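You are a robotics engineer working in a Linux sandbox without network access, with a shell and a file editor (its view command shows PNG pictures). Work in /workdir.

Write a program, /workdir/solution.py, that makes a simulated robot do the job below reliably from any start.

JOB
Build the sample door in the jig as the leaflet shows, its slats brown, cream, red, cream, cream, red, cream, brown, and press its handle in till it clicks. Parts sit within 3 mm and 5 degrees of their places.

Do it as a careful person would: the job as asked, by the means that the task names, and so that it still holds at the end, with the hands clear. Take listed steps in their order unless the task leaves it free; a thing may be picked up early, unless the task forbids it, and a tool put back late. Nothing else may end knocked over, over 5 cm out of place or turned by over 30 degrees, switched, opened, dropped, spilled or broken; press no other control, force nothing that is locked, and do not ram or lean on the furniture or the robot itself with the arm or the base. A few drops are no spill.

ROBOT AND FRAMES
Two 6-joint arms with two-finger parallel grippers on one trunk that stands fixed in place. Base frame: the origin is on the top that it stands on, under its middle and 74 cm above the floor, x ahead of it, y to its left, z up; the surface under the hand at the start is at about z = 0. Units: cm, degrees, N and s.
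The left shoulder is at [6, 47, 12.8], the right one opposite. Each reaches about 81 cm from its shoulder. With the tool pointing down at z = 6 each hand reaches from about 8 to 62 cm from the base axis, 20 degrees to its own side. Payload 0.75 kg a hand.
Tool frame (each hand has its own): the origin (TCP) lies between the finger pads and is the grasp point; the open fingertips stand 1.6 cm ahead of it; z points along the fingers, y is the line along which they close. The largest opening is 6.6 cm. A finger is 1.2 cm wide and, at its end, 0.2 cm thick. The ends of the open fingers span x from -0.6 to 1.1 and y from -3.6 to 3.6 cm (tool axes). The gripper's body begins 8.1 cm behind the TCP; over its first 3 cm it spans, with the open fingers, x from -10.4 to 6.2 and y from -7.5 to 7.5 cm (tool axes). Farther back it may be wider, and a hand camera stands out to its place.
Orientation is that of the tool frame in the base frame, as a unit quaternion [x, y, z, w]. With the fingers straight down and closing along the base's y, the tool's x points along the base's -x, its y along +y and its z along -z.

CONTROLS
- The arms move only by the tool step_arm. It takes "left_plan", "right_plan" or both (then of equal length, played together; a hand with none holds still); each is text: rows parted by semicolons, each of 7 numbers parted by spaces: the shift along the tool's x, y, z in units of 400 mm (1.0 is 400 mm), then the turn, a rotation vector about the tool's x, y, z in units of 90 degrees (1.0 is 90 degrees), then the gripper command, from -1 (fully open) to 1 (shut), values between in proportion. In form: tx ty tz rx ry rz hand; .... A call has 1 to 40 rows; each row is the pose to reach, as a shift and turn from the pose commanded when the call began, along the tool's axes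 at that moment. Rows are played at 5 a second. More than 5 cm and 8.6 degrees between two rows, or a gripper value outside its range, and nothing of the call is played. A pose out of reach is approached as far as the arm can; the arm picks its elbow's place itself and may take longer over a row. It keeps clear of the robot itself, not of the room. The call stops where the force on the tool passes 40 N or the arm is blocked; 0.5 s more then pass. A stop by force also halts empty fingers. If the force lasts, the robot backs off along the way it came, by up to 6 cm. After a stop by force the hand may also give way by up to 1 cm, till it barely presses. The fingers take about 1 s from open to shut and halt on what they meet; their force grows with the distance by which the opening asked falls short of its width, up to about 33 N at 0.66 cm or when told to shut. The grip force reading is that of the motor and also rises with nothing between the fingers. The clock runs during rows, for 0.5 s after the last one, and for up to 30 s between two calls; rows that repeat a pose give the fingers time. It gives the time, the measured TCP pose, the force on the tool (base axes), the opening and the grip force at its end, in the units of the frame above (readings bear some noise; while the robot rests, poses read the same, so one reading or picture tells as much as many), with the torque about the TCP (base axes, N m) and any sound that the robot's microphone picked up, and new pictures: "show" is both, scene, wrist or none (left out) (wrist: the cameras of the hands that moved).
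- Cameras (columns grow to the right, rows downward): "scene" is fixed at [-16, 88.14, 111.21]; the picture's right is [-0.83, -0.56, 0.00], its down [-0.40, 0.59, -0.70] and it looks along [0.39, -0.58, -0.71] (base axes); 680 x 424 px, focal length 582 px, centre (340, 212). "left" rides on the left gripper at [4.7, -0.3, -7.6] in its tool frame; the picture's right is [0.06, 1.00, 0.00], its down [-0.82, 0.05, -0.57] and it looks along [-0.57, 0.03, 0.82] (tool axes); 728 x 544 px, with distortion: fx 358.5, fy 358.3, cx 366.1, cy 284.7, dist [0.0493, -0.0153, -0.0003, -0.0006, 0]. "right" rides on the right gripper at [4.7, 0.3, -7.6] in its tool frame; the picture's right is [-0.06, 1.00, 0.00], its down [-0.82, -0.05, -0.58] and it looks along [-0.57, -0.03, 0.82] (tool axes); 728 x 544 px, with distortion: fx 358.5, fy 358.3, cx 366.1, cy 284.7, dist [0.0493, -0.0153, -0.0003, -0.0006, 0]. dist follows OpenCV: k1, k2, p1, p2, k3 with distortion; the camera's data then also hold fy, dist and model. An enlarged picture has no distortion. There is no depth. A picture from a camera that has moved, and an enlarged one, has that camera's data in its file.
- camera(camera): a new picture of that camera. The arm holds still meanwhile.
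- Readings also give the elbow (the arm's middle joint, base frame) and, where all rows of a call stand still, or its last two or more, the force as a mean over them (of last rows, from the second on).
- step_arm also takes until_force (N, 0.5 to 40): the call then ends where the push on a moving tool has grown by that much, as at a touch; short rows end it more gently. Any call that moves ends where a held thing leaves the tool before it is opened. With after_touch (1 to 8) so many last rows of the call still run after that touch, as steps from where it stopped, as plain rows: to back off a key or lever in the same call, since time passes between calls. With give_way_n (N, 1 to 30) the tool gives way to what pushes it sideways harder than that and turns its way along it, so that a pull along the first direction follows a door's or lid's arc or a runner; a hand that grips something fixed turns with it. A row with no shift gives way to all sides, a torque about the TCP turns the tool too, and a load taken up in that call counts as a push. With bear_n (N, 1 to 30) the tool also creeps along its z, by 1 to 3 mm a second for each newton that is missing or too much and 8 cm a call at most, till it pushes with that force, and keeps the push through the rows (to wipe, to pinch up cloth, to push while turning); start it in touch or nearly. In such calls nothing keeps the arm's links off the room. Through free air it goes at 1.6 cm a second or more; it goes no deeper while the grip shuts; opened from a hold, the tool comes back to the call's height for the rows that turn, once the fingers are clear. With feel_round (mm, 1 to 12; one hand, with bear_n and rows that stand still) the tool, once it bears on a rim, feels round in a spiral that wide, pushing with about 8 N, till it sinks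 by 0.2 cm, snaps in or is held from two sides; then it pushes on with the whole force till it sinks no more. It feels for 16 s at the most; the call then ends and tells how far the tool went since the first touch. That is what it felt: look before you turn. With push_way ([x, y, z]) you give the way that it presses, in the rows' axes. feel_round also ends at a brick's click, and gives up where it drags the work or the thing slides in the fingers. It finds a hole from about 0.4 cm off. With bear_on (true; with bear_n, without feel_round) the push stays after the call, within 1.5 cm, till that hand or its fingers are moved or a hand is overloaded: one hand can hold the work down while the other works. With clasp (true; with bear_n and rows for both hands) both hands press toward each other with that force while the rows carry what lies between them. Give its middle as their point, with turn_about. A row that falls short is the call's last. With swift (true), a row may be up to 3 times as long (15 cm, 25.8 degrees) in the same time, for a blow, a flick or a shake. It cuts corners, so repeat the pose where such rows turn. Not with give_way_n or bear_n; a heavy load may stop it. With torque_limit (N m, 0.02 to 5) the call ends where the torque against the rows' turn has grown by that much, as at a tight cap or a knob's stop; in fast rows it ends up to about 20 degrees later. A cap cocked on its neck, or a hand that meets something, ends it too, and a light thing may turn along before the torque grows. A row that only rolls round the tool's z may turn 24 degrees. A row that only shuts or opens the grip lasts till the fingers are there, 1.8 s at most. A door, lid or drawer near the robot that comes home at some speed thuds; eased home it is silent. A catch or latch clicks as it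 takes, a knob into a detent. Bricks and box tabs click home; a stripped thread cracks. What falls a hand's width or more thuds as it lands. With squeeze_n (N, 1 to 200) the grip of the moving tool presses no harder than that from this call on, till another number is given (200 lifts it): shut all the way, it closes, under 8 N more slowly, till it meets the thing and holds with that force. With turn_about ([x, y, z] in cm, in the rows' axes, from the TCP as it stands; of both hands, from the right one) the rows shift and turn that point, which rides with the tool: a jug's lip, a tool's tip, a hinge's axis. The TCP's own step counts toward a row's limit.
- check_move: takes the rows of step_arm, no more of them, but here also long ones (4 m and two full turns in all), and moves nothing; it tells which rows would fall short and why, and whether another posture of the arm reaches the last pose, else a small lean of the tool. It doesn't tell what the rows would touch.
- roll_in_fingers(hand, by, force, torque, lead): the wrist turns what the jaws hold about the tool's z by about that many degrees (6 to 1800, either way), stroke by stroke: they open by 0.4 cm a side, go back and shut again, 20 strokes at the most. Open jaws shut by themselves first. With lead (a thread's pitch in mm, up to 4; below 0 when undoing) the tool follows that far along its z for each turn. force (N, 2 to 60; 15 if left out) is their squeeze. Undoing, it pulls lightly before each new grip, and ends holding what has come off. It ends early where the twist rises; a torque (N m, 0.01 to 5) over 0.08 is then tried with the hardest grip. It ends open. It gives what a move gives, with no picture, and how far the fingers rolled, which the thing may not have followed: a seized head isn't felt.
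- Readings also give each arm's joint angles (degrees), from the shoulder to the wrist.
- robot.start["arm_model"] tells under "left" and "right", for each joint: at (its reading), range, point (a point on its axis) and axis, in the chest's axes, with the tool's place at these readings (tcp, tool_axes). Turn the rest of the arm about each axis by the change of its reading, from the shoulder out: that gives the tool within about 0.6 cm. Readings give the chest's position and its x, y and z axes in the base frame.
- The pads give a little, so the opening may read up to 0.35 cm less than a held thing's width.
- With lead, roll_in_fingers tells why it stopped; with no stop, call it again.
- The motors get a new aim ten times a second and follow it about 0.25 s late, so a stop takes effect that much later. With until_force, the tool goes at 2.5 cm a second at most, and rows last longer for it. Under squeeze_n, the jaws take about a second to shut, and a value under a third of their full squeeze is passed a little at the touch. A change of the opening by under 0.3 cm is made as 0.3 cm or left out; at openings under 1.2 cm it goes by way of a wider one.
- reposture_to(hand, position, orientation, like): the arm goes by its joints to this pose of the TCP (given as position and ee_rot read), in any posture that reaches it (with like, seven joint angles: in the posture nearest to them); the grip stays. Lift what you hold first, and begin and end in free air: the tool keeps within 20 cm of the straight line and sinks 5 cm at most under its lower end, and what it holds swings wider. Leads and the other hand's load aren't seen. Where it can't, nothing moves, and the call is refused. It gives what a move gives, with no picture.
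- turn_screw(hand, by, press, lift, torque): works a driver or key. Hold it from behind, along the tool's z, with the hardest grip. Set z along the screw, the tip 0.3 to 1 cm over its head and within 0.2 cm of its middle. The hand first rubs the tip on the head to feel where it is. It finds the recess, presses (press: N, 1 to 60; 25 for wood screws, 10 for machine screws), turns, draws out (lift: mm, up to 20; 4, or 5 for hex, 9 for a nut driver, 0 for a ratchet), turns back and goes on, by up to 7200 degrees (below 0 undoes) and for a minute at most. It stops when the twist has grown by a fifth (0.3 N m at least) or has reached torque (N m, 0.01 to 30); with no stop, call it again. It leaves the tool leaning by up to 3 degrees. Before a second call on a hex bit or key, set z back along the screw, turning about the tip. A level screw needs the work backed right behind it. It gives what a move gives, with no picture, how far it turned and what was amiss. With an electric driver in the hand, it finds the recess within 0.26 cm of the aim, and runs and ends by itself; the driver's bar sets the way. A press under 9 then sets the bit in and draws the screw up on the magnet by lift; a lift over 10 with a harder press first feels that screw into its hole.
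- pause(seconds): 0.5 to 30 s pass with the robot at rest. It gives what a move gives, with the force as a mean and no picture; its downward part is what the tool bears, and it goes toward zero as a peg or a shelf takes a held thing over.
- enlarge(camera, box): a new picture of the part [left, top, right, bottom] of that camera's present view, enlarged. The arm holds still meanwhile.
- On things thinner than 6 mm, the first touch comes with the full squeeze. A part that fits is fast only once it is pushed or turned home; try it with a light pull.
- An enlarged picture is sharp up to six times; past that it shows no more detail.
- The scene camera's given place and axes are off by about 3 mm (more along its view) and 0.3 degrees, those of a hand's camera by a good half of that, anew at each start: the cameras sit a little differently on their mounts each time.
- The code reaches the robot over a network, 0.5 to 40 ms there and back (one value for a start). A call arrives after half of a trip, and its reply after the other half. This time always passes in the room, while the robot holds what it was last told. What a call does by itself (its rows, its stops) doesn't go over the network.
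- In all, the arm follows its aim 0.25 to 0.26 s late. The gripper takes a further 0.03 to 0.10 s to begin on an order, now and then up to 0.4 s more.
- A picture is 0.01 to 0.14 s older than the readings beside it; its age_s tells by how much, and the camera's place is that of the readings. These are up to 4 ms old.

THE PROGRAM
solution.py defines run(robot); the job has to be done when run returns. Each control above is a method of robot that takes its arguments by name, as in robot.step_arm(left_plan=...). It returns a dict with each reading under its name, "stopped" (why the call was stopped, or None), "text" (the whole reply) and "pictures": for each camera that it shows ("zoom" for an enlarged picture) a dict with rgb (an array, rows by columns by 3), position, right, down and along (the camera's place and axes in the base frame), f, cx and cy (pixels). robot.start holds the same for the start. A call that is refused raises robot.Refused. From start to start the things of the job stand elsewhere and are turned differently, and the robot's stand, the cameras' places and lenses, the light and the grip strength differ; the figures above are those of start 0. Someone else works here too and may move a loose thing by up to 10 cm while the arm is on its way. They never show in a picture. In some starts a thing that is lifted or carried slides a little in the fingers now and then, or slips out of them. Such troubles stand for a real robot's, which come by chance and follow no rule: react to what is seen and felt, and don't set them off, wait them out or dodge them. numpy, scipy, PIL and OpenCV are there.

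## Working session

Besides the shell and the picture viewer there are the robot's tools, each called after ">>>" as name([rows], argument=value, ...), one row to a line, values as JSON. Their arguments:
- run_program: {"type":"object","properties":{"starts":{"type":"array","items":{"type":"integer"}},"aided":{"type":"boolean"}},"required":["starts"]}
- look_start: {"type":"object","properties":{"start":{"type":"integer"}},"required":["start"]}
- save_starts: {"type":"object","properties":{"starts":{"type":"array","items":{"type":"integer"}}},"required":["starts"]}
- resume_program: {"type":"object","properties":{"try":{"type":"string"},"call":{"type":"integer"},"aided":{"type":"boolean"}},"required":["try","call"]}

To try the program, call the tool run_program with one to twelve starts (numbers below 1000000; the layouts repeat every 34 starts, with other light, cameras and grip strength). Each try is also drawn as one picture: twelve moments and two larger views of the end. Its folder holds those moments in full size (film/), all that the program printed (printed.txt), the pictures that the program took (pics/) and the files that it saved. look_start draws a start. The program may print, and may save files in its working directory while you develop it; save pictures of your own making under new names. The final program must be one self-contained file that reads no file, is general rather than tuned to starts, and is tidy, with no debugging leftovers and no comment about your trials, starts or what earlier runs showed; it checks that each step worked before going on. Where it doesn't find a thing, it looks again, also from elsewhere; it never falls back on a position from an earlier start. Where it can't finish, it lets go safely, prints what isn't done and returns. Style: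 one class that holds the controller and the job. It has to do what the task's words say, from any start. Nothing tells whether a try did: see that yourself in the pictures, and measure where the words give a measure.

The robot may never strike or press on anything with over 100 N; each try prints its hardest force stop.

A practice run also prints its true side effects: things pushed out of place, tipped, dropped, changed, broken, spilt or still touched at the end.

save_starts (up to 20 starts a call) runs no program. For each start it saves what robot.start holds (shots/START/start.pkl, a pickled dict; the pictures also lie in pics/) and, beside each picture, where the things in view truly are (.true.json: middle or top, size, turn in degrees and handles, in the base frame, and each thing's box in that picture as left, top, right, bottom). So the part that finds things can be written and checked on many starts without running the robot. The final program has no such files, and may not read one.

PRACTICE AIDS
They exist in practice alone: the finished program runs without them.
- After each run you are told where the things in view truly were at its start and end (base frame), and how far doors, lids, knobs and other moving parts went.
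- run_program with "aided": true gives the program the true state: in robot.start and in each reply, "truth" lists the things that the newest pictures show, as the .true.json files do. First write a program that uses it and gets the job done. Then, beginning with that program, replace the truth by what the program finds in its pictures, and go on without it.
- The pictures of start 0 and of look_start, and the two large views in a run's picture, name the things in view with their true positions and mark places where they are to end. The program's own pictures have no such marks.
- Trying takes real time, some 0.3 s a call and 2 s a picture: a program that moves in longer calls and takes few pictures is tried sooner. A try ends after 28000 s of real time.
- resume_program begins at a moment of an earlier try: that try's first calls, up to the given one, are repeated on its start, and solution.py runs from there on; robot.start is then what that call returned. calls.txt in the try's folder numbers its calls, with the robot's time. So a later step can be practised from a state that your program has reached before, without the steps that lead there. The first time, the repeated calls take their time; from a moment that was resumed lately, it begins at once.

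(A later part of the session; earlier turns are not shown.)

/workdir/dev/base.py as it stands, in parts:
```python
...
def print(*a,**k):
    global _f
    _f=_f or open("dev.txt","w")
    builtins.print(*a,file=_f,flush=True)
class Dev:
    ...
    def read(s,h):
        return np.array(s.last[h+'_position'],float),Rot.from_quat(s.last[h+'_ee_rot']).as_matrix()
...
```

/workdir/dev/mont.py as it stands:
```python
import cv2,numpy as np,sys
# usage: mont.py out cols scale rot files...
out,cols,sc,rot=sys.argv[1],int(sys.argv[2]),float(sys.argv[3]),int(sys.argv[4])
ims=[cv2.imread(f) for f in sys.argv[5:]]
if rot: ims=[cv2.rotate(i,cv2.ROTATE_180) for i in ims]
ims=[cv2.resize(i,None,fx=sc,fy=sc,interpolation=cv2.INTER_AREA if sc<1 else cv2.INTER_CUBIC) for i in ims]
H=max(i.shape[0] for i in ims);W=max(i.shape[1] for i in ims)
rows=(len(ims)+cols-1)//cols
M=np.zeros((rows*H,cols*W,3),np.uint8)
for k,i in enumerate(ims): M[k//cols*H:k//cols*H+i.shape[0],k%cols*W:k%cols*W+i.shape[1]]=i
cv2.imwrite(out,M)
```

View /workdir/pics/m1.png

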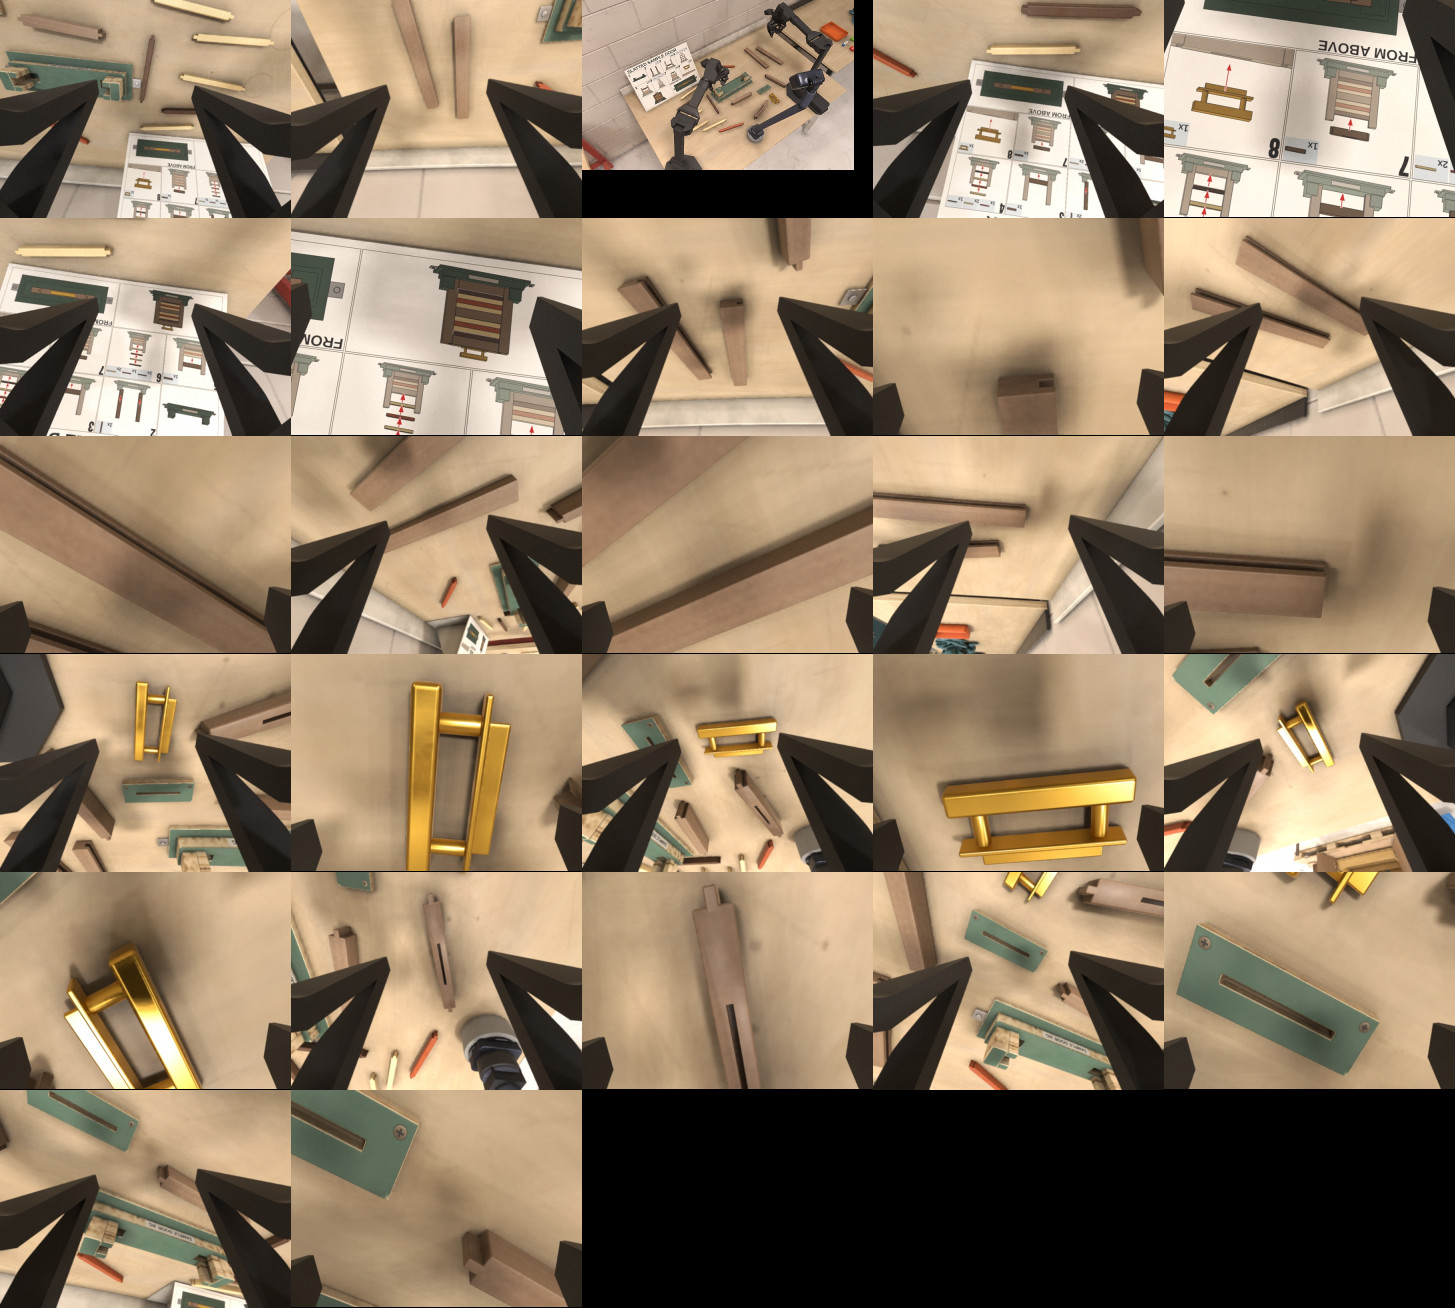

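```bash
cd /workdir; python3 dev/mont.py pics/m1.png 2 1 1 runs/004_start3/pics/00[3-6]_zoom.png; python3 dev/mont.py pics/m2.png 2 1 0 runs/003_start3/pics/00[1-4]_zoom.png
```

```text
(no output)
```

View /workdir/pics/m2.png

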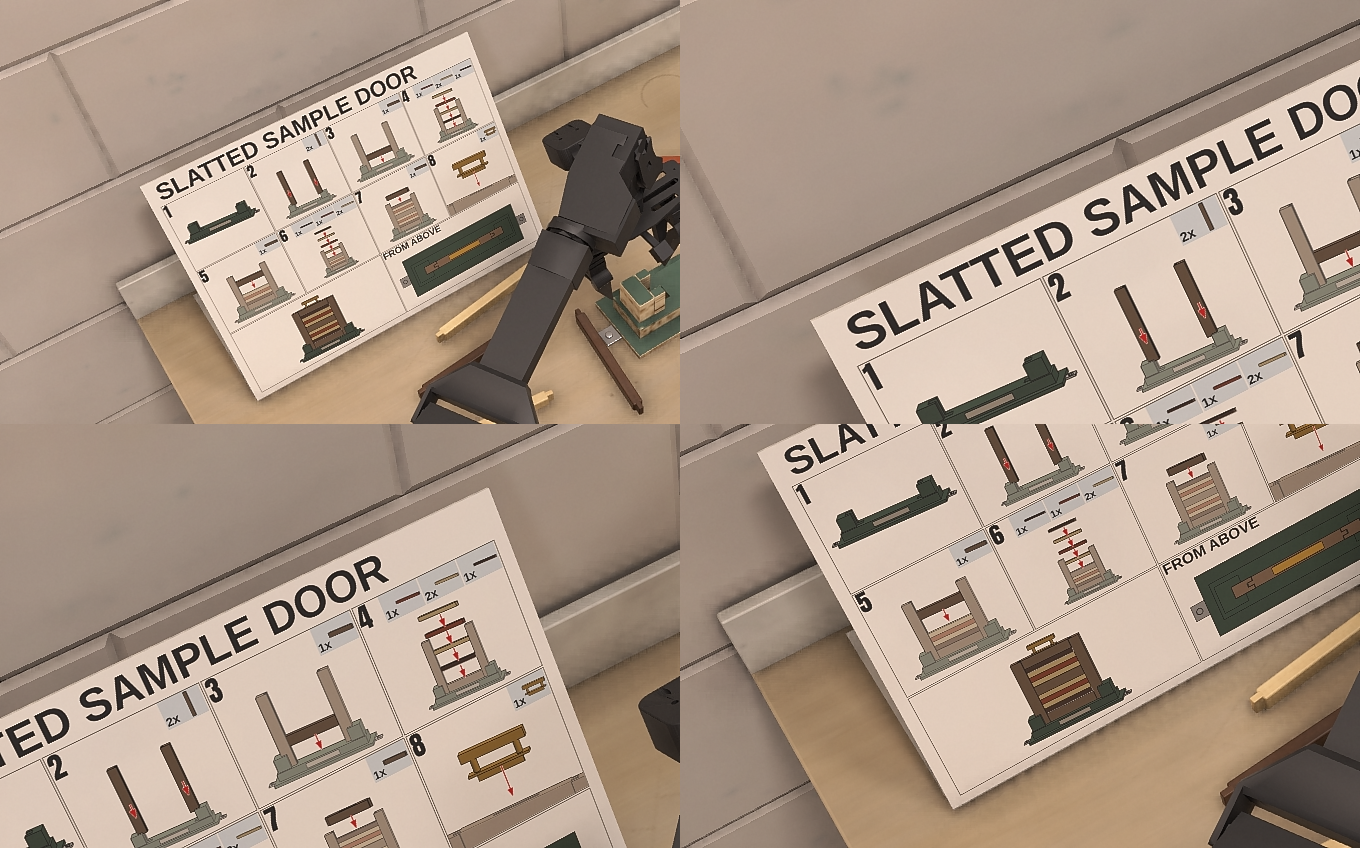

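```bash
cd /workdir; cat runs/005_start3/pics/010_right.json; echo; cat runs/005_start3/pics/011_zoom.json; echo; python3 -c "
import pickle,numpy as np
l=pickle.load(open('dev/lay.pkl','rb')); print(type(l)); 
print(l if len(str(l))<3000 else str(l)[:3000])
s=pickle.load(open('shots/3/start.pkl','rb'))
print({k:v for k,v in s['pictures']['left'].items() if k!='rgb'})
"; cat dev/grip.py; cat runs/010_start0/calls.txt | cut -c1-200 | head -5
```

```text
{"position": [23.66, -41.94, 17.55], "right": [0.0606, 0.9981, 0.0117], "down": [0.6792, -0.0498, 0.7323], "along": [0.7315, -0.0364, -0.6809], "f": 358.5, "cx": 366.1, "cy": 284.7, "fy": 358.3, "dist": [0.0493, -0.0153, -0.0003, -0.0006, 0], "model": "radial", "age_s": 0.041}
{"position": [23.62, -41.95, 17.52], "right": [0.0596, 0.9981, 0.0111], "down": [0.6782, -0.0486, 0.7333], "along": [0.7326, -0.0361, -0.6798], "f": 877.2, "cx": 363.9, "cy": 590.1, "age_s": 0.037}
<class 'dict'>
{0: ((np.float64(12.5), np.float64(69.75), 75), (np.float64(26.5), np.float64(-20.75), 87)), 1: ((np.float64(40.5), np.float64(-9.5), 90), (np.float64(-2.25), np.float64(-43.25), 117)), 2: ((np.float64(40.25), np.float64(-0.75), 90), (np.float64(26.5), np.float64(-17.5), 87)), 3: ((np.float64(35.75), np.float64(-9.75), 90), (np.float64(21.75), np.float64(-26.75), 87)), 4: ((np.float64(40.5), np.float64(0.25), 90), (np.float64(26.75), np.float64(-17.5), 87)), 5: ((np.float64(40.25), np.float64(1.75), 90), (np.float64(26.75), np.float64(-15.25), 93)), 6: ((np.float64(30.25), np.float64(-2.5), 90), (np.float64(16.0), np.float64(-23.0), 87)), 7: ((np.float64(40.25), np.float64(-11.75), 90), (np.float64(26.5), np.float64(-28.0), 87)), 8: ((np.float64(37.5), np.float64(-4.75), 79), (np.float64(26.75), np.float64(-18.0), 90)), 9: ((np.float64(40.75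), np.float64(-4.75), 91), (np.float64(27.0), np.float64(-22.0), 87)), 10: ((np.float64(34.5), np.float64(-4.0), 90), (np.float64(20.75), np.float64(-24.75), 87)), 11: ((np.float64(11.75), np.float64(66.5), 88), (np.float64(26.75), np.float64(-16.5), 90)), 12: ((np.float64(55.5), np.float64(19.75), 60), (np.float64(32.75), np.float64(-3.0), 90)), 13: ((np.float64(30.75), np.float64(-4.5), 90), (np.float64(16.75), np.float64(-17.75), 87)), 14: ((np.float64(17.0), np.float64(-67.25), 93), (np.float64(43.75), np.float64(-5.0), 90)), 15: ((np.float64(34.5), np.float64(-3.25), 90), (np.float64(20.75), np.float64(-20.5), 87)), 16: ((np.float64(69.5), np.float64(45.5), 62), (np.float64(27.25), np.float64(-17.5), 87)), 17: ((np.float64(35.5), np.float64(-3.75), 90), (np.float64(21.75), np.float64(-21.25), 87)), 18: ((np.float64(40.5), np.float64(-10.75), 90), (np.float64(26.75), np.float64(-27.5), 87)), 19: ((np.float64(-3.75), np.float64(62.5), 60), (np.float64(26.75), np.float64(-17.5), 87)), 20: ((np.float64(12.25), np.float64(63.25), 83), (np.float64(26.75), np.float64(-25.0), 87)), 21: ((np.float64(40.5), np.float64(-12.5), 90), (np.float64(26.25), np.float64(-20.5), 87)), 22: ((np.float64(41.75), np.float64(-13.5), 90), (np.float64(27.5), np.float64(-27.0), 87)), 23: ((np.float64(41.5), np.float64(13.0), 90), (np.float64(27.75), np.float64(-7.0), 87)), 24: ((np.float64(41.0), np.float64(1.75), 90), (np.float64(27.0), np.float64(-16.5), 87)), 25: ((np.float64(39.75), np.float64(1.5), 90), (np.float64(25.75), np.float64(-16.0), 87)), 26: ((np.float64(69.5), np.float64(69.75), 79), (np.float64(26.25), np.float64(-14.5), 87)), 27: ((np.float64(41.0), np.float64(0.0), 90), (np.float64(27.25), np.float64(-17.75), 93)), 28: ((np.float64(39.0), np.float64(1.25), 90), (np.float64(25.25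), np.float64(-15.25), 87)), 29: ((np.float64(40.5), np.float64(-4.5), 90), (np.float64(27.0), np.float64(-21.75), 87)), 30: ((np.float64(40.75), np.float64(12.0), 90), (np.float64(26.75), np.float64(-7.25), 87)), 31: ((np.float64(39.75), np.float64(10.0), 89), (np.float64(25.5), np.float64(-6.75), 87)), 32: ((np.float64(-3.25), np.float64(
{'position': array([22.5 ,  9.86, 36.16]), 'right': array([-0.0563,  0.9983,  0.0126]), 'down': array([0.8204, 0.0391, 0.5706]), 'along': array([ 0.5691,  0.0425, -0.8211]), 'f': 358.5, 'cx': 366.1, 'cy': 284.7, 'fy': 358.3, 'dist': array([ 0.0493, -0.0153, -0.0003, -0.0006,  0.    ]), 'model': 'radial', 'age_s': 0.031}
from kin import *
import sys
L=pickle.load(open(sys.argv[1]+'/log.pkl','rb')); ims=[]
for e,ax in zip(L[:3],(0,1,1)):
    v=mkview(e['pic']); T=readT(e['reading'],'right'); T[:3,3]+=[.5,-.2,-.3]
    a,z=np.meshgrid(np.arange(-14,14,.05),np.arange(-32,4,.05)); X=np.zeros(a.shape+(3,)); X[...,ax]=a; X[...,2]=z
    im=cv2.remap(v.rgb[...,::-1],proj(v,app(inv(v.T)@T,X)).astype(np.float32),None,cv2.INTER_CUBIC); im=(255*(im/255.)**.55).astype(np.uint8)
    for k in range(-12,14,4): cv2.line(im,((k+14)*20,0),((k+14)*20,720),(0,200,255)); cv2.putText(im,str(k),((k+14)*20,712),0,.45,(0,0,255))
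    for k in range(-28,4,4): cv2.line(im,(0,(k+32)*20),(560,(k+32)*20),(0,200,255)); cv2.putText(im,str(k),(0,(k+32)*20),0,.45,(0,0,255))
    ims.append(im); print(app(inv(T),v.T[:3,3]))
cv2.imwrite('../pics/m1.png',grid([grid(ims,3),grid([cv2.resize((255*(e['pic']['rgb'][...,::-1]/255.)**.6).astype(np.uint8),(560,418)) for e in L[3:]],3)],1)[:1140])
print([e['reading']['right_grip_width'] for e in L])
1 2.8 s step_arm
2 4.5 s step_arm
3 6.3 s step_arm
4 7.8 s step_arm
5 9.7 s step_arm
```

```bash
mkdir -p /workdir/src && cd /workdir/src && cat > a_geometry.py <<'EOF'
"""Builds the slatted sample door in its jig and presses its handle in.

Lengths are in cm and angles in degrees. A pose is a 4 x 4 matrix; most helpers also take stacks of them.
A part's own frame lies in its middle, with x along it, y through its thickness and z across its height.
"""
import itertools
from types import SimpleNamespace as Record

import cv2
import numpy as np
from scipy.linalg import block_diag
from scipy.ndimage import maximum_filter
from scipy.spatial.transform import Rotation


# ---------------------------------------------------------------- geometry

def shift(x, y, z):
    T = np.tile(np.eye(4), np.broadcast(x, y, z).shape + (1, 1))
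    T[..., 0, 3], T[..., 1, 3], T[..., 2, 3] = x, y, z
    return T


def turn(axis, angle):
    """A turn about the axis "x", "y" or "z"."""
    i, j = {"x": (1, 2), "y": (2, 0), "z": (0, 1)}[axis]
    angle = np.radians(angle)
    T = np.tile(np.eye(4), angle.shape + (1, 1))
    T[..., i, i] = T[..., j, j] = np.cos(angle)
    T[..., j, i], T[..., i, j] = np.sin(angle), -np.sin(angle)
    return T


def pose_of(step):
    """The pose of six numbers: a shift and a rotation vector."""
    step = np.array(step, float)
    T = shift(step[..., 0], step[..., 1], step[..., 2])
    turns = Rotation.from_rotvec(step[..., 3:].reshape(-1, 3), degrees=True).as_matrix()
    T[..., :3, :3] = turns.reshape(T[..., :3, :3].shape)
    return T


def step_of(T):
    turns = Rotation.from_matrix(T[..., :3, :3].reshape(-1, 3, 3)).as_rotvec(degrees=True)
    return np.concatenate([T[..., :3, 3], turns.reshape(T[..., :3, 3].shape)], -1)


def frame(position, axes):
    T = shift(*position)
    T[:3, :3] = Rotation.from_matrix(np.column_stack(axes)).as_matrix()
    return T


def inverse(T):
    return np.linalg.inv(T)


def carry(T, points):
    return np.asarray(points, float) @ np.swapaxes(T[..., :3, :3], -1, -2) + T[..., None, :3, 3]


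def length(vectors):
    return np.linalg.norm(vectors, axis=-1)


def unit(vectors):
    return vectors / np.maximum(length(vectors), 1e-9)[..., None]


def apart(A, B):
    """The distance and the angle between two poses."""
    step = step_of(inverse(A) @ B)
    return length(step[..., :3]), length(step[..., 3:])


def between(A, B, shares):
    return A @ pose_of(np.multiply.outer(shares, step_of(inverse(A) @ B)))


def box(x, y, z):
    """A box as its low and high corner; a single number stands for the span from minus to plus that."""
    return np.array([sorted(s) if np.ndim(s) else (-s, s) for s in (x, y, z)], float).T


def mirrored(boxes, axis):
    boxes = np.array(boxes).reshape(-1, 2, 3)
    return np.concatenate([boxes, np.sort(boxes * (1 - 2 * np.eye(3)["xyz".index(axis)]), axis=1)])


def corners(bounds):
    return np.array(list(itertools.product(*bounds.T)))


def spheres_in(boxes):
    """Spheres (x, y, z, radius) that roughly fill these boxes."""
    spheres = []
    for low, high in boxes:
        radius = (high - low).min() / 2
        spans = [np.linspace(a + radius, b - radius, 1 + int(np.ceil((b - a - 2.2 * radius) / max(1.5 * radius, 0.9))))
                 for a, b in zip(low, high)]
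        spheres += [(*centre, 1.15 * radius) for centre in itertools.product(*spans)]
    return np.array(spheres)


def edge_sites(boxes, spacing):
    """Short pieces of the edges of a union of boxes: middle, half span, outward direction and edge number."""
    cuts = [np.unique(np.r_[boxes[:, :, k].ravel().round(4), -1e3, 1e3]) for k in range(3)]
    cells = np.stack(np.meshgrid(*[(c[1:] + c[:-1]) / 2 for c in cuts], indexing="ij"), -1)[..., None, :]
    filled = ((cells > boxes[:, 0]) & (cells < boxes[:, 1])).all(-1).any(-1)
    sites = []
    for a, b, c in ((0, 1, 2), (1, 2, 0), (2, 0, 1)):
        grid = filled.transpose(a, b, c)
        for j, k in np.ndindex(grid.shape[1] - 1, grid.shape[2] - 1):
            first = 0
            for around, run in itertools.groupby(map(tuple, grid[:, j:j + 2, k:k + 2].reshape(-1, 4))):
                last = first + len(list(run))
                start, span, first = cuts[a][first], cuts[a][last] - cuts[a][first], last
                if sum(around) % 2 == 0 or span < 0.25:
                    continue
                count, edge = int(np.ceil(span / spacing)), len(sites)
                for n in range(count):
                    site = np.zeros((3, 3))
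                    site[0, [a, b, c]] = start + span * (n + 0.5) / count, cuts[b][j + 1], cuts[c][k + 1]
                    site[1, a] = 0.36 * span / count
                    site[2, [b, c]] = np.array(around) @ [(1, 1), (1, -1), (-1, 1), (-1, -1)]
                    site[0] -= site[2] * BEVEL * (sum(around) == 1)
                    sites.append((*site.ravel(), edge))
    sites = np.array(sites)
    return Record(middle=sites[:, :3], half=sites[:, 3:6], out=sites[:, 6:9], edge=sites[:, 9].astype(int))


def shape(*groups, flips="", spacing=1.5):
    """A rigid shape made of boxes; flips names the axes about which half a turn leaves it as it is."""
    boxes = np.concatenate([np.reshape(group, (-1, 2, 3)) for group in groups])
    bounds = np.array([boxes[:, 0].min(0), boxes[:, 1].max(0)])
    return Record(boxes=boxes, bounds=bounds, half=bounds[1], sites=edge_sites(boxes, spacing),
                  flips=np.array([np.eye(4)] + [turn(axis, 180) for axis in flips]))


def solids(pairs):
    """Packs pairs of a pose and its boxes for tests on all the boxes at once."""
    pairs = [(T, np.reshape(boxes, (-1, 2, 3))) for T, boxes in pairs]
    boxes = np.concatenate([boxes for _, boxes in pairs])
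    poses = np.concatenate([np.tile(T, (len(boxes), 1, 1)) for T, boxes in pairs]) @ shift(*boxes.mean(1).T)
    half = (boxes[:, 1] - boxes[:, 0]) / 2
    return Record(into=inverse(poses)[:, :3].astype(np.float32), half=half.astype(np.float32),
                  middle=poses[:, :3, 3], reach=np.einsum("mij,mj->mi", abs(poses[:, :3, :3]), half))


def into_solids(packed, points, chosen=slice(None)):
    """The points in the frame of each box, as (axis, box, point)."""
    into = packed.into[chosen].transpose(1, 0, 2)
    return into[..., :3] @ points.T.astype(np.float32) + into[..., 3:]


def gap_to(packed, centres, radii, limit=6.0):
    """For each row of spheres, its least distance from the boxes, up to the limit."""
    points, pad = centres.reshape(-1, 3), radii.max() + limit
    near = ((packed.middle + packed.reach > points.min(0) - pad)
            & (packed.middle - packed.reach < points.max(0) + pad)).all(1)
    beyond = np.maximum(abs(into_solids(packed, points, near)) - packed.half[near].T[..., None], 0)
    gaps = np.sqrt((beyond * beyond).sum(0).min(0, initial=1e4)).reshape(centres.shape[:-1]) - radii
    return np.minimum(gaps.min(-1), limit)


def hidden(packed, points, eye):
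    """Which points have a box between them and the eye."""
    start, end = into_solids(packed, points), into_solids(packed, eye[None])
    way = np.where(abs(end - start) < 1e-6, 1e-6, end - start)
    middle, span = -start / way, packed.half.T[..., None] / abs(way)
    enter, leave = (middle - span).max(0), (middle + span).min(0)
    return ((leave > np.maximum(enter, 0)) & (enter < 1) & (leave < 1)).any(0)


# ---------------------------------------------------------------- the job

BEVEL = 0.015
TENONS = box(8.25, 0.3, 1.5)
SHAPES = {
    "slat": shape(box(7.44, 0.65, 0.8), box(8.25, 0.3, 0.8), flips="xyz"),
    "rail": shape(box(7.46, 0.95, 1.5), box(8.25, 0.3, 1.5), flips="xyz"),
    "slotted rail": shape(box(7.46, 0.95, (-1.5, 0.3)), mirrored(box(7.46, (0.2, 0.95), 1.5), "y"),
                          mirrored([box((3.05, 7.46), 0.95, 1.5), box((3.05, 8.25), 0.3, 1.5)], "x"), flips="z"),
    "stile": shape(box(12, 0.95, (-1.6, 0.72)), mirrored(box(12, (0.35, 0.95), 1.6), "y"), flips="z"),
    "handle": shape(box(4.2, 0.6, (0.85, 2.05)), box(4.0, 0.7, (-1.05, -0.8)), box(3.0, 0.17, (-2.05, -1.0)),
                    flips="z", spacing=1.0),
    "jig": shape(box(15, 4.95, (0, 0.82)), box(7.47, 3, (0, 3)), mirrored(box(13.5, (1.005, 3), (0, 3)), "y"),
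                 mirrored([box((10.76, 13.5), 3, (0, 3)), box((10.76, 13), 2.15, (0, 6.85)),
                           *mirrored(box((9.15, 13), (1.005, 2.15), (0, 6.85)), "y")], "x"), spacing=2.0),
    "leaflet": shape(box(21, (0, 0.2), (0, 29.7)), spacing=3.0),
}
JIG_HULL = np.concatenate([[box(16.5, 4.95, (0, 0.9)), box(13.5, 3, (0, 3))],
                           mirrored(box((9.15, 13), 2.15, (0, 6.85)), "x")])
POCKET_MIDDLE, POCKET_FLOOR, POCKET_TOP, DECK = 9.115, 0.82, 6.85, 3.0


# ---------------------------------------------------------------- the robot

HANDS = ("left", "right")
OTHER = {"left": "right", "right": "left"}
SIDE = {"left": 1, "right": -1}
ELBOW, FOREARM, WRIST = (5.955, 0, 30.0), 30.0, 19.98
JOINT_RANGE = np.array([(-172, -100, 24, -170, 8, -170), (172, 68, 172, 170, 122, 170)])
OPEN = 6.6
UPPER_ARM_BOXES = np.array([box(3.5, 3.5, (-3, 27)), box((-3, 9), 3.5, (24, 33.5))])
FOREARM_BOXES = np.array([box(3, 3, (-3, 33))])
HAND_BOXES = np.array([box(1.8, 7.5, (-10.2, -7.5)), box((-3.8, 1.5), 2.2, (-13.5, -8.7)),
                       box((-11.5, -6.7), 2.2, (-13.8, -9.6)), box((-7, -3), 2.2, (-13.8, -11.5)),
                       box((1.7, 6.2), 1.2, (-9.7, -7.3)), box(3.7, 3.7, (-23, -13.5))])
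FURNITURE = np.array([box((-30, 6), 6, (0, 6)), box((-40, 4), 4.5, (0, 110)), box((-4.5, 16.5), (36.5, 57.5), (0, 3)),
                      box((-4.5, 16.5), (-57.5, -36.5), (0, 3))])
TABLE = box(200, 200, (-50, 0))


def shoulder_of(hand):
    return shift(6, 47 * SIDE[hand], 12.8)


def link_poses(shoulder, joints):
    """The poses of upper arm, forearm and tool."""
    q = np.moveaxis(joints, -1, 0)
    upper = shoulder @ turn("z", q[0]) @ turn("y", q[1])
    fore = upper @ shift(*ELBOW) @ turn("y", q[2]) @ turn("z", q[3])
    return upper, fore, fore @ shift(0, 0, FOREARM) @ turn("y", q[4]) @ turn("z", q[5]) @ shift(0, 0, WRIST)


def joints_for(shoulder, tool):
    """The joint angles for a tool pose, elbow up; a pose beyond reach gives a stretched arm."""
    tool = inverse(shoulder) @ tool
    x, y, z = np.moveaxis(tool[..., :3, 3] - WRIST * tool[..., :3, 2], -1, 0)
    upper, far, lean = length(ELBOW), np.sqrt(x * x + y * y + z * z), np.arctan2(np.hypot(x, y), z)
    at_shoulder = np.arccos(np.clip((upper ** 2 + far ** 2 - FOREARM ** 2) / (2 * upper * far), -1, 1))
    at_wrist = np.arccos(np.clip((FOREARM ** 2 + far ** 2 - upper ** 2) / (2 * FOREARM * far), -1, 1))
    pan, lift, slope = np.degrees([np.arctan2(y, x), lean - at_shoulder - np.arctan2(ELBOW[0], ELBOW[2]),
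                                   lean + at_wrist])
    rest = turn("y", -slope) @ turn("z", -pan) @ tool
    wrist = np.degrees([np.arctan2(rest[..., 1, 2], rest[..., 0, 2]), np.arccos(np.clip(rest[..., 2, 2], -1, 1)),
                        np.arctan2(rest[..., 2, 1], -rest[..., 2, 0])])
    return np.stack([pan, lift, slope - lift, *wrist], -1)


def slack(joints):
    """How many degrees the nearest joint is from the end of its range."""
    return np.minimum(joints - JOINT_RANGE[0], JOINT_RANGE[1] - joints).min(-1)


def gravity_load(joints):
    """The rough torque of the arm's own weight on each joint, in N m."""
    upper, fore, tool = link_poses(np.eye(4), joints)
    elbow, wrist = fore[..., :3, 3], tool[..., :3, 3] - WRIST * tool[..., :3, 2]
    hand = 9 * (tool @ [-0.8, 0, -10, 1])[..., :3]
    arm = hand + 7 * (elbow + wrist) / 2
    levers = [0 * hand, arm + 8 * elbow / 2, arm - 16 * elbow, hand - 9 * wrist, hand - 9 * wrist, hand - 9 * wrist]
    axes = [upper[..., :3, 1]] * 3 + [fore[..., :3, 2], fore[..., :3, 1], tool[..., :3, 2]]
    return np.stack([(np.cross(lever, [0, 0, -0.01]) * axis).sum(-1) for lever, axis in zip(levers, axes)], -1)


def finger_boxes(opening):
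    """Both tapering fingers and their sliders, as slices."""
    slices = [box((0.1 - 0.424 * b, 1.1 + 0.273 * b), (0, min(0.15 + 0.33 * b, 2)), (1.6 - b, 1.6 - a))
              for a, b in itertools.pairwise((0, 0.7, 1.5, 2.5, 3.6, 5, 7))] + [box(2.2, (0.5, 2.7), (-8, -5.4))]
    return mirrored(np.array(slices) + (0, opening / 2, 0), "y")


def finger_spheres(opening):
    spheres = []
    for back in (0.2, 0.6, 1.2, 2, 3, 4.2, 5.6, 7, 8.5):
        wide = min(back, 6.6)
        radius, low, high = min(0.12 + 0.17 * back, 1.3), 0.1 - 0.424 * wide, 1.1 + 0.273 * wide
        spheres += [(x, side * (opening / 2 + radius), 1.6 - back, radius * (1 + 0.04 * back))
                    for x in np.linspace(low + radius, high - radius, 3) for side in (-1, 1)]
    return np.array(spheres)


ARM_SPHERES = [spheres_in(boxes) + (0, 0, 0, 0.3) for boxes in (UPPER_ARM_BOXES[1:], FOREARM_BOXES, HAND_BOXES)]
EOF
cat > ../dev/feas.py <<'EOF'
exec(open('/workdir/src/a_geometry.py').read())
import pickle,time
np.set_printoptions(suppress=True,linewidth=200,precision=1)
print([len(s) for s in ARM_SPHERES],len(finger_spheres(3)),{k:len(s.sites.edge) for k,s in SHAPES.items()})
st=pickle.load(open('/workdir/shots/3/start.pkl','rb'))
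for h in HANDS:
    T=frame(st[h+'_position'],Rotation.from_quat(st[h+'_ee_rot']).as_matrix().T); q=joints_for(shoulder_of(h),T); print(q,st[h+'_joint angles'],apart(link_poses(shoulder_of(h),q)[2],T),gravity_load(q))
# front grasps: tool z = +x base, closing vertical
for jx,jy in[(30,-3),(36,-10),(42,-13.5),(41,0),(41.5,13),(30,10)]:
    print('jig',jx,jy)
    for h in HANDS:
        for roll in(90,-90):
            out=[]
            for az in(-40,-30,-20,-10,0,10,20,30,40):
                T=shift(jx,jy,np.array([27,22,16,12,9.]))@turn('z',az)@turn('y',90)@turn('z',roll)
                q=joints_for(shoulder_of(h),T); out.append('%4d'%slack(q).min())
            T=shift(jx,jy,np.array([27,9.]))@turn('z',-25*SIDE[h])@turn('y',90)@turn('z',roll)
            print(h[0],'cam y %+d'%T[0,1,0].round(),' '.join(out),joints_for(shoulder_of(h),T).round().astype(int).tolist())
EOF
cd ../dev && python3 feas.py
```

```text
[4, 8, 29] 54 {'slat': 84, 'rail': 84, 'slotted rail': 112, 'stile': 154, 'handle': 128, 'jig': 276, 'leaflet': 96}
[-60.3  16.1  57.3   0.  107.5 -60.1] [60.3, 16.1, 0.0, 57.4, 0.0, 107.4, 60.1] (np.float64(2.1972320632906738e-14), np.float64(4.521179850203589e-15)) [ 0.   6.4  3.6 -0.1  0.   0. ]
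[  0.1  -2.9  83.4  -0.1 100.5  -0.1] [0.1, -3.0, 0.0, 83.4, -0.2, 100.5, -0.2] (np.float64(7.105427357601002e-15), np.float64(7.902490096606899e-15)) [ 0.   4.6  3.8  0.   0.1 -0. ]
jig 30 -3
l cam y +1   31   31   27   23   18   12    4  -12  -14 [[-82, 18, 97, 105, 60, -29], [-82, 39, 103, 117, 70, -56]]
l cam y -1   31   22   15   10    5    0   -9  -12  -14 [[-82, 18, 97, 105, 60, 151], [-82, 39, 103, 117, 70, 124]]
r cam y +1   -8   -1    4    8   12   16   21   27   27 [[81, 8, 112, -109, 61, -146], [81, 32, 118, -121, 74, -115]]
r cam y -1    0    9   16   22   26   30   34   37   27 [[81, 8, 112, -109, 61, 34], [81, 32, 118, -121, 74, 65]]
jig 36 -10
l cam y +1   23   20   16   10    2  -14  -14  -13  -13 [[-76, 32, 73, 102, 53, -19], [-76, 49, 80, 117, 61, -46]]
l cam y -1   23   13    5   -2   -6  -14  -14  -13  -13 [[-76, 32, 73, 102, 53, 161], [-76, 49, 80, 117, 61, 134]]
r cam y +1    3    7   11   15   18   22   28   26    9 [[67, -1, 123, -120, 51, -137], [67, 28, 129, -135, 73, -106]]
r cam y -1    8   17   25   29   33   36   39   26    9 [[67, -1, 123, -120, 51, 43], [67, 28, 129, -135, 73, 74]]
jig 42 -13.5
l cam y +1   15   11    6  -12  -14  -14  -13  -13  -13 [[-71, 44, 52, 96, 46, -8], [-71, 59, 60, 115, 52, -37]]
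l cam y -1   15    3   -6  -12  -14  -14  -13  -13  -13 [[-71, 44, 52, 96, 46, 172], [-71, 59, 60, 115, 52, 143]]
r cam y +1    4    9   13   16   21   26   29   12   -4 [[54, -1, 123, -133, 42, -128], [54, 28, 130, -148, 70, -102]]
r cam y -1   16   22   27   31   34   37   29   12   -4 [[54, -1, 123, -133, 42, 52], [54, 28, 130, -148, 70, 78]]
jig 41 0
l cam y +1   13   30   27   24   19   14    6  -12  -14 [[-66, 18, 97, 115, 47, -35], [-66, 39, 103, 132, 62, -62]]
l cam y -1   13   30   20   13    7    0   -7  -12  -14 [[-66, 18, 97, 115, 47, 145], [-66, 39, 103, 132, 62, 118]]
r cam y +1  -14  -12   -7    0    7   13   20   30   13 [[66, 18, 97, -115, 47, -145], [66, 39, 103, -132, 62, -118]]
r cam y -1  -14  -12    6   14   19   24   27   30   13 [[66, 18, 97, -115, 47, 35], [66, 39, 103, -132, 62, 62]]
jig 41.5 13
l cam y +1   -3   14   31   37   34   30   26   22   15 [[-56, -1, 123, 132, 43, -51], [-56, 28, 129, 147, 70, -78]]
l cam y -1   -3   14   31   26   20   16   12    8    4 [[-56, -1, 123, 132, 43, 129], [-56, 28, 129, 147, 70, 102]]
r cam y +1  -13  -13  -13  -14  -14   -7   -4    5   16 [[71, 43, 55, -97, 47, -170], [71, 57, 63, -116, 53, -141]]
r cam y -1  -13  -13  -13  -14  -14   -3    7   13   16 [[71, 43, 55, -97, 47, 10], [71, 57, 63, -116, 53, 39]]
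jig 30 10
l cam y +1   21   35   40   37   34   28   19   11    2 [[-78, -4, 127, 112, 60, -39], [-78, 26, 133, 125, 78, -73]]
l cam y -1   21   31   25   21   18   16   13   10    2 [[-78, -4, 127, 112, 60, 141], [-78, 26, 133, 125, 78, 107]]
r cam y +1  -13  -14  -14  -14   -9    0    6   13   22 [[83, 30, 77, -100, 60, -160], [83, 48, 83, -112, 66, -135]]
r cam y -1  -13  -14  -14  -14    4   12   17   22   25 [[83, 30, 77, -100, 60, 20], [83, 48, 83, -112, 66, 45]]
```

```bash
cd /workdir/src && cat > b_vision.py <<'EOF'


# ---------------------------------------------------------------- fitting shapes to pictures

def view_of(picture):
    tone = cv2.GaussianBlur(16 * np.sqrt(picture["rgb"].astype(np.float32)), (0, 0), 0.7)
    lens = picture.get("dist")
    return Record(rgb=picture["rgb"], tone=tone, size=np.array(tone.shape[1::-1]), screens=[],
                  pose=frame(picture["position"], [picture[axis] for axis in ("right", "down", "along")]),
                  focal=np.array([picture["f"], picture.get("fy", picture["f"])]),
                  centre=np.array([picture["cx"], picture["cy"]]) - 0.5, lens=np.zeros(4) if lens is None else lens[:4])


def project(view, points, pose=None):
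    """The pixels of points; those behind the camera land far outside the picture."""
    local = carry(inverse(view.pose if pose is None else pose), points)
    x, y = np.moveaxis(local[..., :2] / np.maximum(local[..., 2:], 0.5), -1, 0)
    k1, k2, p1, p2 = view.lens
    r = np.minimum(x * x + y * y, 2.5)
    scale = 1 + k1 * r + k2 * r * r
    bent = np.stack([x * scale + 2 * p1 * x * y + p2 * (r + 2 * x * x),
                     y * scale + 2 * p2 * x * y + p1 * (r + 2 * y * y)], -1)
    return np.where(local[..., 2:] > 0.5, bent * view.focal + view.centre, -1e4)


def in_picture(view, pixels, border=3):
    return ((pixels > border) & (pixels < view.size - border)).all(-1)


def sample(image, pixels):
    places = pixels.reshape(len(pixels), -1, 2).astype(np.float32)
    values = cv2.remap(image, places, None, cv2.INTER_LINEAR, borderMode=cv2.BORDER_REPLICATE)
    return values.reshape(*pixels.shape[:-1], -1)


def screens_of(view, bodies):
    return solids([(view.pose @ T, boxes) for T, boxes in view.screens] + [(b.pose, b.shape.boxes) for b in bodies])


def freedom(movers, about, spread):
    """Lets views and bodies move together in the frame about, by six standard deviations or a matrix root."""
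    root = np.diag(spread)[:, np.nonzero(spread)[0]] if np.ndim(spread) == 1 else spread
    return Record(movers=movers, about=about.copy(), root=np.array(root, float))


def visible_sites(view, bodies, others, freedoms):
    """The edge pieces that a view should show, and how each freedom moves them across themselves, in pixels."""
    packed, rows = screens_of(view, bodies + others), []
    for number, body in enumerate(bodies):
        sites, R = body.shape.sites, body.pose[:3, :3]
        middle, half = carry(body.pose, sites.middle), sites.half @ R.T
        ends = np.stack([middle - half, middle + half])
        pixels = project(view, ends)
        seen = in_picture(view, pixels).all(0) & (length(pixels[1] - pixels[0]) > 1.5)
        for end in ends:
            seen[seen] = ~hidden(packed, (end + 0.06 * sites.out @ R.T)[seen], view.pose[:3, 3])
        middle, along = middle[seen], (pixels[1] - pixels[0])[seen] / 2
        pixel, normal = project(view, middle), unit(along[:, ::-1] * (-1, 1))
        pull = np.stack([((project(view, middle + 1e-3 * e) - pixel) * normal).sum(-1) * 1e3 for e in np.eye(3)], -1)
        slopes = []
        for free in freedoms:
            sign = any(m is body for m in free.movers) - any(m is view for m in free.movers)
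            twist = np.radians(np.cross(middle - free.about[:3, 3], pull))
            slopes.append(sign * np.hstack([pull @ free.about[:3, :3], twist @ free.about[:3, :3]]) @ free.root)
        rows.append((pixel, along, normal, np.hstack(slopes), length(pull), sites.edge[seen] + 1000 * number))
    return Record(**dict(zip(("pixel", "along", "normal", "slope", "scale", "edge"), map(np.concatenate, zip(*rows)))))


def edge_strength(view, sites, offsets):
    """The colour step across each site at these offsets, with only its peaks kept apart, in units of the noise."""
    line = sites.pixel[:, None] + np.linspace(-1, 1, 7)[:, None] * sites.along[:, None]
    across = offsets[:, None] * sites.normal[:, None]
    sides = [sample(view.tone, line[:, None] + (across + side * sites.normal[:, None])[:, :, None]).mean(2)
             for side in (-0.75, 0.75)]
    strength = length(sides[1] - sides[0]) / view.noise
    peak = np.zeros(strength.shape, bool)
    peak[:, 1:-1] = (strength[:, 1:-1] >= strength[:, 2:]) & (strength[:, 1:-1] > strength[:, :-2])
    return strength, peak & in_picture(view, sites.pixel[:, None] + across, 1)


def edge_candidates(view, sites):
    """For each edge of the shapes, the straight lines in the picture that it may be."""
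    reach = int(np.clip(3 * length(sites.slope).max(), 5, 70))
    strength, peak = edge_strength(view, sites, np.arange(-reach, reach + 1.0))
    evidence = np.where(peak, np.clip(np.log(strength / 2.5 + 1e-6), -0.5, 1.6), -0.5)
    evidence = np.maximum(evidence, maximum_filter(evidence, (1, 3)) * 0.8 - 0.1)
    evidence = np.pad(evidence, ((0, 0), (reach + 2, reach + 2)), constant_values=-0.5)
    lines = []
    for edge in np.unique(sites.edge):
        index = np.nonzero(sites.edge == edge)[0]
        slope, run = sites.slope[index[[0, -1]]], length(sites.pixel[index] - sites.pixel[index[0]])
        spread, swing = length(slope.mean(0)) + 1, length(slope[1] - slope[0]) / 2 + 0.3
        offset, tilt = np.meshgrid(*[np.arange(-n, n + 1) for n in np.minimum([3 * spread, 3 * swing], reach).astype(int)])
        place = offset[..., None] + tilt[..., None] * (2 * run / max(run[-1], 1e-6) - 1)
        score = evidence[index, np.rint(place).astype(int) + 2 * reach + 2].sum(-1) * 2.2 / len(index) ** 0.5
        rank = score - 0.5 * (offset / spread) ** 2 - 0.5 * (tilt / swing) ** 2
        good = (rank == maximum_filter(rank, (5, 3))) & (score > 0.7)
        best = np.argsort(-rank[good])[:7]
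        if len(best):
            lines.append(Record(slope=slope, ends=np.stack([offset - tilt, offset + tilt], -1)[good][best],
                                score=score[good][best], noise=0.9 + 0.03 * spread + 0.015 * sites.scale[index].mean()))
    return lines


def best_match(lines, start, width=150):
    """Beam search for the choice of lines that one motion explains best."""
    mean, spread, score = -start[None], np.eye(len(start))[None], np.zeros(1)
    for line in sorted(lines, key=lambda line: -line.score.max()):
        cross = spread @ line.slope.T
        weight = inverse(line.slope @ cross + line.noise ** 2 * np.eye(2))
        miss = line.ends - (mean @ line.slope.T)[:, None]
        gain = (line.score - 0.5 * (miss @ weight * miss).sum(-1)
                + 0.5 * np.log(np.linalg.det(weight) * line.noise ** 4)[:, None])
        sure = (np.linalg.det(weight) * line.noise ** 4 > 0.1) & (gain.max(1) > 0)
        options = score[:, None] + np.c_[np.where(sure, -1e3, 0), np.where(gain > -4, gain, -1e3)]
        keep = np.argsort(-options.ravel())[:width]
        parent, choice = np.divmod(keep[options.ravel()[keep] > options.max() - 40], options.shape[1])
        blend = (cross @ weight)[parent] * (choice > 0)[:, None, None]
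        mean = mean[parent] + (blend @ miss[parent, choice - 1][..., None])[..., 0]
        spread, score = spread[parent] - blend @ np.swapaxes(cross[parent], 1, 2), options[parent, choice]
    return start + mean[0]


def fit_edges(views, bodies, others, freedoms):
    """Moves views and bodies, as their freedoms allow, till the bodies' edges lie on those in the pictures.

    The other bodies only hide edges. Each body gets the number of its pieces of edge that were in view and the
    share of them that was found; each freedom gets its step and the covariance that is left of that step.
    """
    starts = {id(mover): (mover, mover.pose.copy()) for free in freedoms for mover in free.movers}
    cuts = np.cumsum([0] + [free.root.shape[1] for free in freedoms])
    state = np.zeros(cuts[-1])
    offsets = np.arange(-4, 4.1, 0.5)
    for view in views:
        view.noise = max(1.0, np.median(length(view.tone[::5, 2::5] - view.tone[::5, :-2:5])) * 0.5)
    for tolerance in (None, None, 1.5, 1.0, 0.7, 0.7):
        sights = [(view, visible_sites(view, bodies, others, freedoms)) for view in views]
        sights = [(view, sites) for view, sites in sights if len(sites.edge)]
        if tolerance is None:
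            state = best_match([line for sight in sights for line in edge_candidates(*sight)], state)
        else:
            normal, pull, tally = np.eye(len(state)), -state, np.zeros((2, len(bodies)))
            for view, sites in sights:
                strength, peak = edge_strength(view, sites, offsets)
                noise = tolerance * (0.8 + 0.01 * sites.scale)
                near = peak * np.minimum(strength, 8) / (1 + (offsets / noise[:, None]) ** 2)
                pick = np.clip(near.argmax(1), 1, len(offsets) - 2)
                low, top, high = (strength[np.arange(len(pick)), pick + k] for k in (-1, 0, 1))
                miss = offsets[pick] + np.clip(0.25 * (low - high) / np.minimum(low - 2 * top + high, -1e-6), -0.5, 0.5)
                real = np.clip(top / 3 - 0.6, 0, 1) * peak.any(1)
                weight = real / (noise ** 2 + miss ** 2)
                normal += sites.slope.T @ (sites.slope * weight[:, None])
                pull += sites.slope.T @ (weight * miss)
                found = (real > 0.3) & (abs(miss) < 2 * noise)
                tally += [np.bincount(sites.edge // 1000, w, len(bodies)) for w in (None, found)]
            state = state + np.linalg.solve(normal, pull)
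        for mover, pose in starts.values():
            mover.pose = pose
        for free, a, b in zip(freedoms, cuts, cuts[1:]):
            free.step = free.root @ state[a:b]
            for mover in free.movers:
                mover.pose = free.about @ pose_of(free.step) @ inverse(free.about) @ mover.pose
    for free, a, b in zip(freedoms, cuts, cuts[1:]):
        free.left = free.root @ inverse(normal)[a:b, a:b] @ free.root.T
    for body, shown, found in zip(bodies, *tally):
        body.shown, body.found = shown, found / max(shown, 1)
EOF
cat > ../dev/show.py <<'EOF'
import numpy as np, cv2
def overlay(M,view,bodies,others=(),sc=1.,crop=None,size=None):
    f=M.freedom([view],view.pose,[1,0,0,0,0,0]); s=M.visible_sites(view,list(bodies),list(others),[f])
    im=np.ascontiguousarray(view.rgb[...,::-1]); o=np.zeros(2)
    if crop is not None and len(s.pixel):
        lo=np.maximum(s.pixel.min(0)-crop,0).astype(int); hi=np.minimum(s.pixel.max(0)+crop,view.size).astype(int); im=im[lo[1]:hi[1],lo[0]:hi[0]]; o=lo
    if size: sc=min(size[0]/im.shape[1],size[1]/im.shape[0])
    im=cv2.resize(im,None,fx=sc,fy=sc,interpolation=cv2.INTER_CUBIC if sc>1 else cv2.INTER_AREA)
    for p,a in zip(s.pixel,s.along):
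        P=[tuple(np.round((((p+k*a*.6)-o+.5)*sc-.5)*16).astype(int).tolist()) for k in(-1,1)]
        cv2.line(im,P[0],P[1],(255,0,255),1,cv2.LINE_AA,4)
    return im
def label(im,t):
    cv2.putText(im,t,(3,13),0,.45,(0,0,0),3); cv2.putText(im,t,(3,13),0,.45,(0,255,255),1); return im
def grid(ims,cols):
    H=max(i.shape[0] for i in ims);W=max(i.shape[1] for i in ims); rows=(len(ims)+cols-1)//cols
    M=np.zeros((rows*H,cols*W,3),np.uint8)
    for k,i in enumerate(ims): M[k//cols*H:k//cols*H+i.shape[0],k%cols*W:k%cols*W+i.shape[1]]=i
    return M
EOF
cat > ../dev/build.py <<'EOF'
import glob,sys,types
def source(): return ''.join(open(f).read() for f in sorted(glob.glob('/workdir/src/*.py')))
def load(text=None):
    M=types.ModuleType('door'); sys.modules['door']=M; text=text or source()
    import linecache; linecache.cache['door.py']=(len(text),None,text.splitlines(True),'door.py')
    exec(compile(text,'door.py','exec'),M.__dict__); return M
EOF
cat > ../dev/t_fit.py <<'EOF'
import build,pickle,time,show,cv2,numpy as np
M=build.load(); globals().update({k:v for k,v in M.__dict__.items() if k[0]!='_'})
np.set_printoptions(suppress=True,linewidth=200,precision=2)
ims=[]
L=[e for e in pickle.load(open('../runs/006_start3/log.pkl','rb')) if 'box' not in e]
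for e in L[::2]:
    v=view_of(e['pic']); r=e['reading']; h=e['cam']
    T=frame(r[h+'_position'],Rotation.from_quat(r[h+'_ee_rot']).as_matrix().T)
    v.screens=[(inverse(v.pose)@T,finger_boxes(r[h+'_grip_width'])+[[-.15]*3,[.15]*3])]
    jig=Record(shape=SHAPES['jig'],pose=shift(36.05,-10.01,0)@turn('z',90))
    f=freedom([v],T@shift(0,0,-20),[1,1,1,3,3,3]); t=time.time()
    fit_edges([v],[jig],[],[f]); print(h,f.step,np.sqrt(np.diag(f.left)),jig.shown,round(jig.found,2),round(v.noise,2),round(time.time()-t,2))
    ims.append(show.overlay(M,v,[jig],crop=20,size=(400,300)))
cv2.imwrite('../pics/m1.png',show.grid(ims,4))
EOF
cd ../dev && OMP_NUM_THREADS=1 python3 t_fit.py
```

```text
right [-0.58  0.23  0.25  1.25  0.57  0.04] [0.09 0.16 0.03 0.2  0.12 0.04] 152.0 0.94 1.0 0.11
right [-0.3  -0.31  0.61  0.96  0.48 -0.25] [0.15 0.11 0.04 0.16 0.22 0.1 ] 103.0 0.7 1.0 0.07
right [-0.01 -0.54  0.33 -0.69  0.64  0.08] [0.11 0.13 0.05 0.19 0.17 0.06] 102.0 0.93 1.0 0.07
right [ 0.26 -0.56  0.2  -1.03  0.25 -0.03] [0.11 0.12 0.03 0.18 0.17 0.06] 119.0 0.96 1.0 0.08
right [-0.78  0.03  0.43  0.9   0.38 -0.26] [0.11 0.15 0.03 0.2  0.16 0.06] 125.0 0.85 1.0 0.09
right [-0.91 -0.1   0.23  0.68  1.27 -0.08] [0.07 0.08 0.03 0.14 0.12 0.07] 71.0 0.89 1.0 0.06
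right [-0.95 -0.38  0.51  0.11  2.07  0.21] [0.07 0.07 0.03 0.14 0.13 0.12] 71.0 0.87 1.0 0.06
left [ 0.71  0.94 -2.41  6.78 -0.57 -0.47] [0.12 0.13 0.07 0.18 0.17 0.06] 141.0 0.95 1.0 0.08
left [ 0.42 -0.4  -0.29  2.68  0.96 -4.1 ] [0.18 0.24 0.08 0.34 0.26 0.15] 83.0 0.9 1.0 0.05
left [ 0.67 -0.68 -0.08 -0.21 -4.29 -2.98] [0.07 0.1  0.06 0.14 0.11 0.06] 157.0 0.95 1.03 0.1
left [ 0.09 -0.75 -0.34 -2.97 -2.86 -2.41] [0.08 0.1  0.04 0.16 0.13 0.07] 103.0 0.93 1.16 0.07
left [ 0.01  0.54 -0.29  2.56  3.42 -2.26] [0.13 0.1  0.06 0.15 0.19 0.06] 109.0 0.85 1.07 0.07
left [ 0.28  0.36 -0.34  3.49  0.46 -2.66] [0.09 0.22 0.06 0.4  0.18 0.14] 44.0 0.95 1.0 0.03
left [ 0.56  0.33 -0.35  2.21 -2.48 -4.21] [0.27 0.27 0.09 0.45 0.44 0.28] 43.0 0.93 1.0 0.04
```

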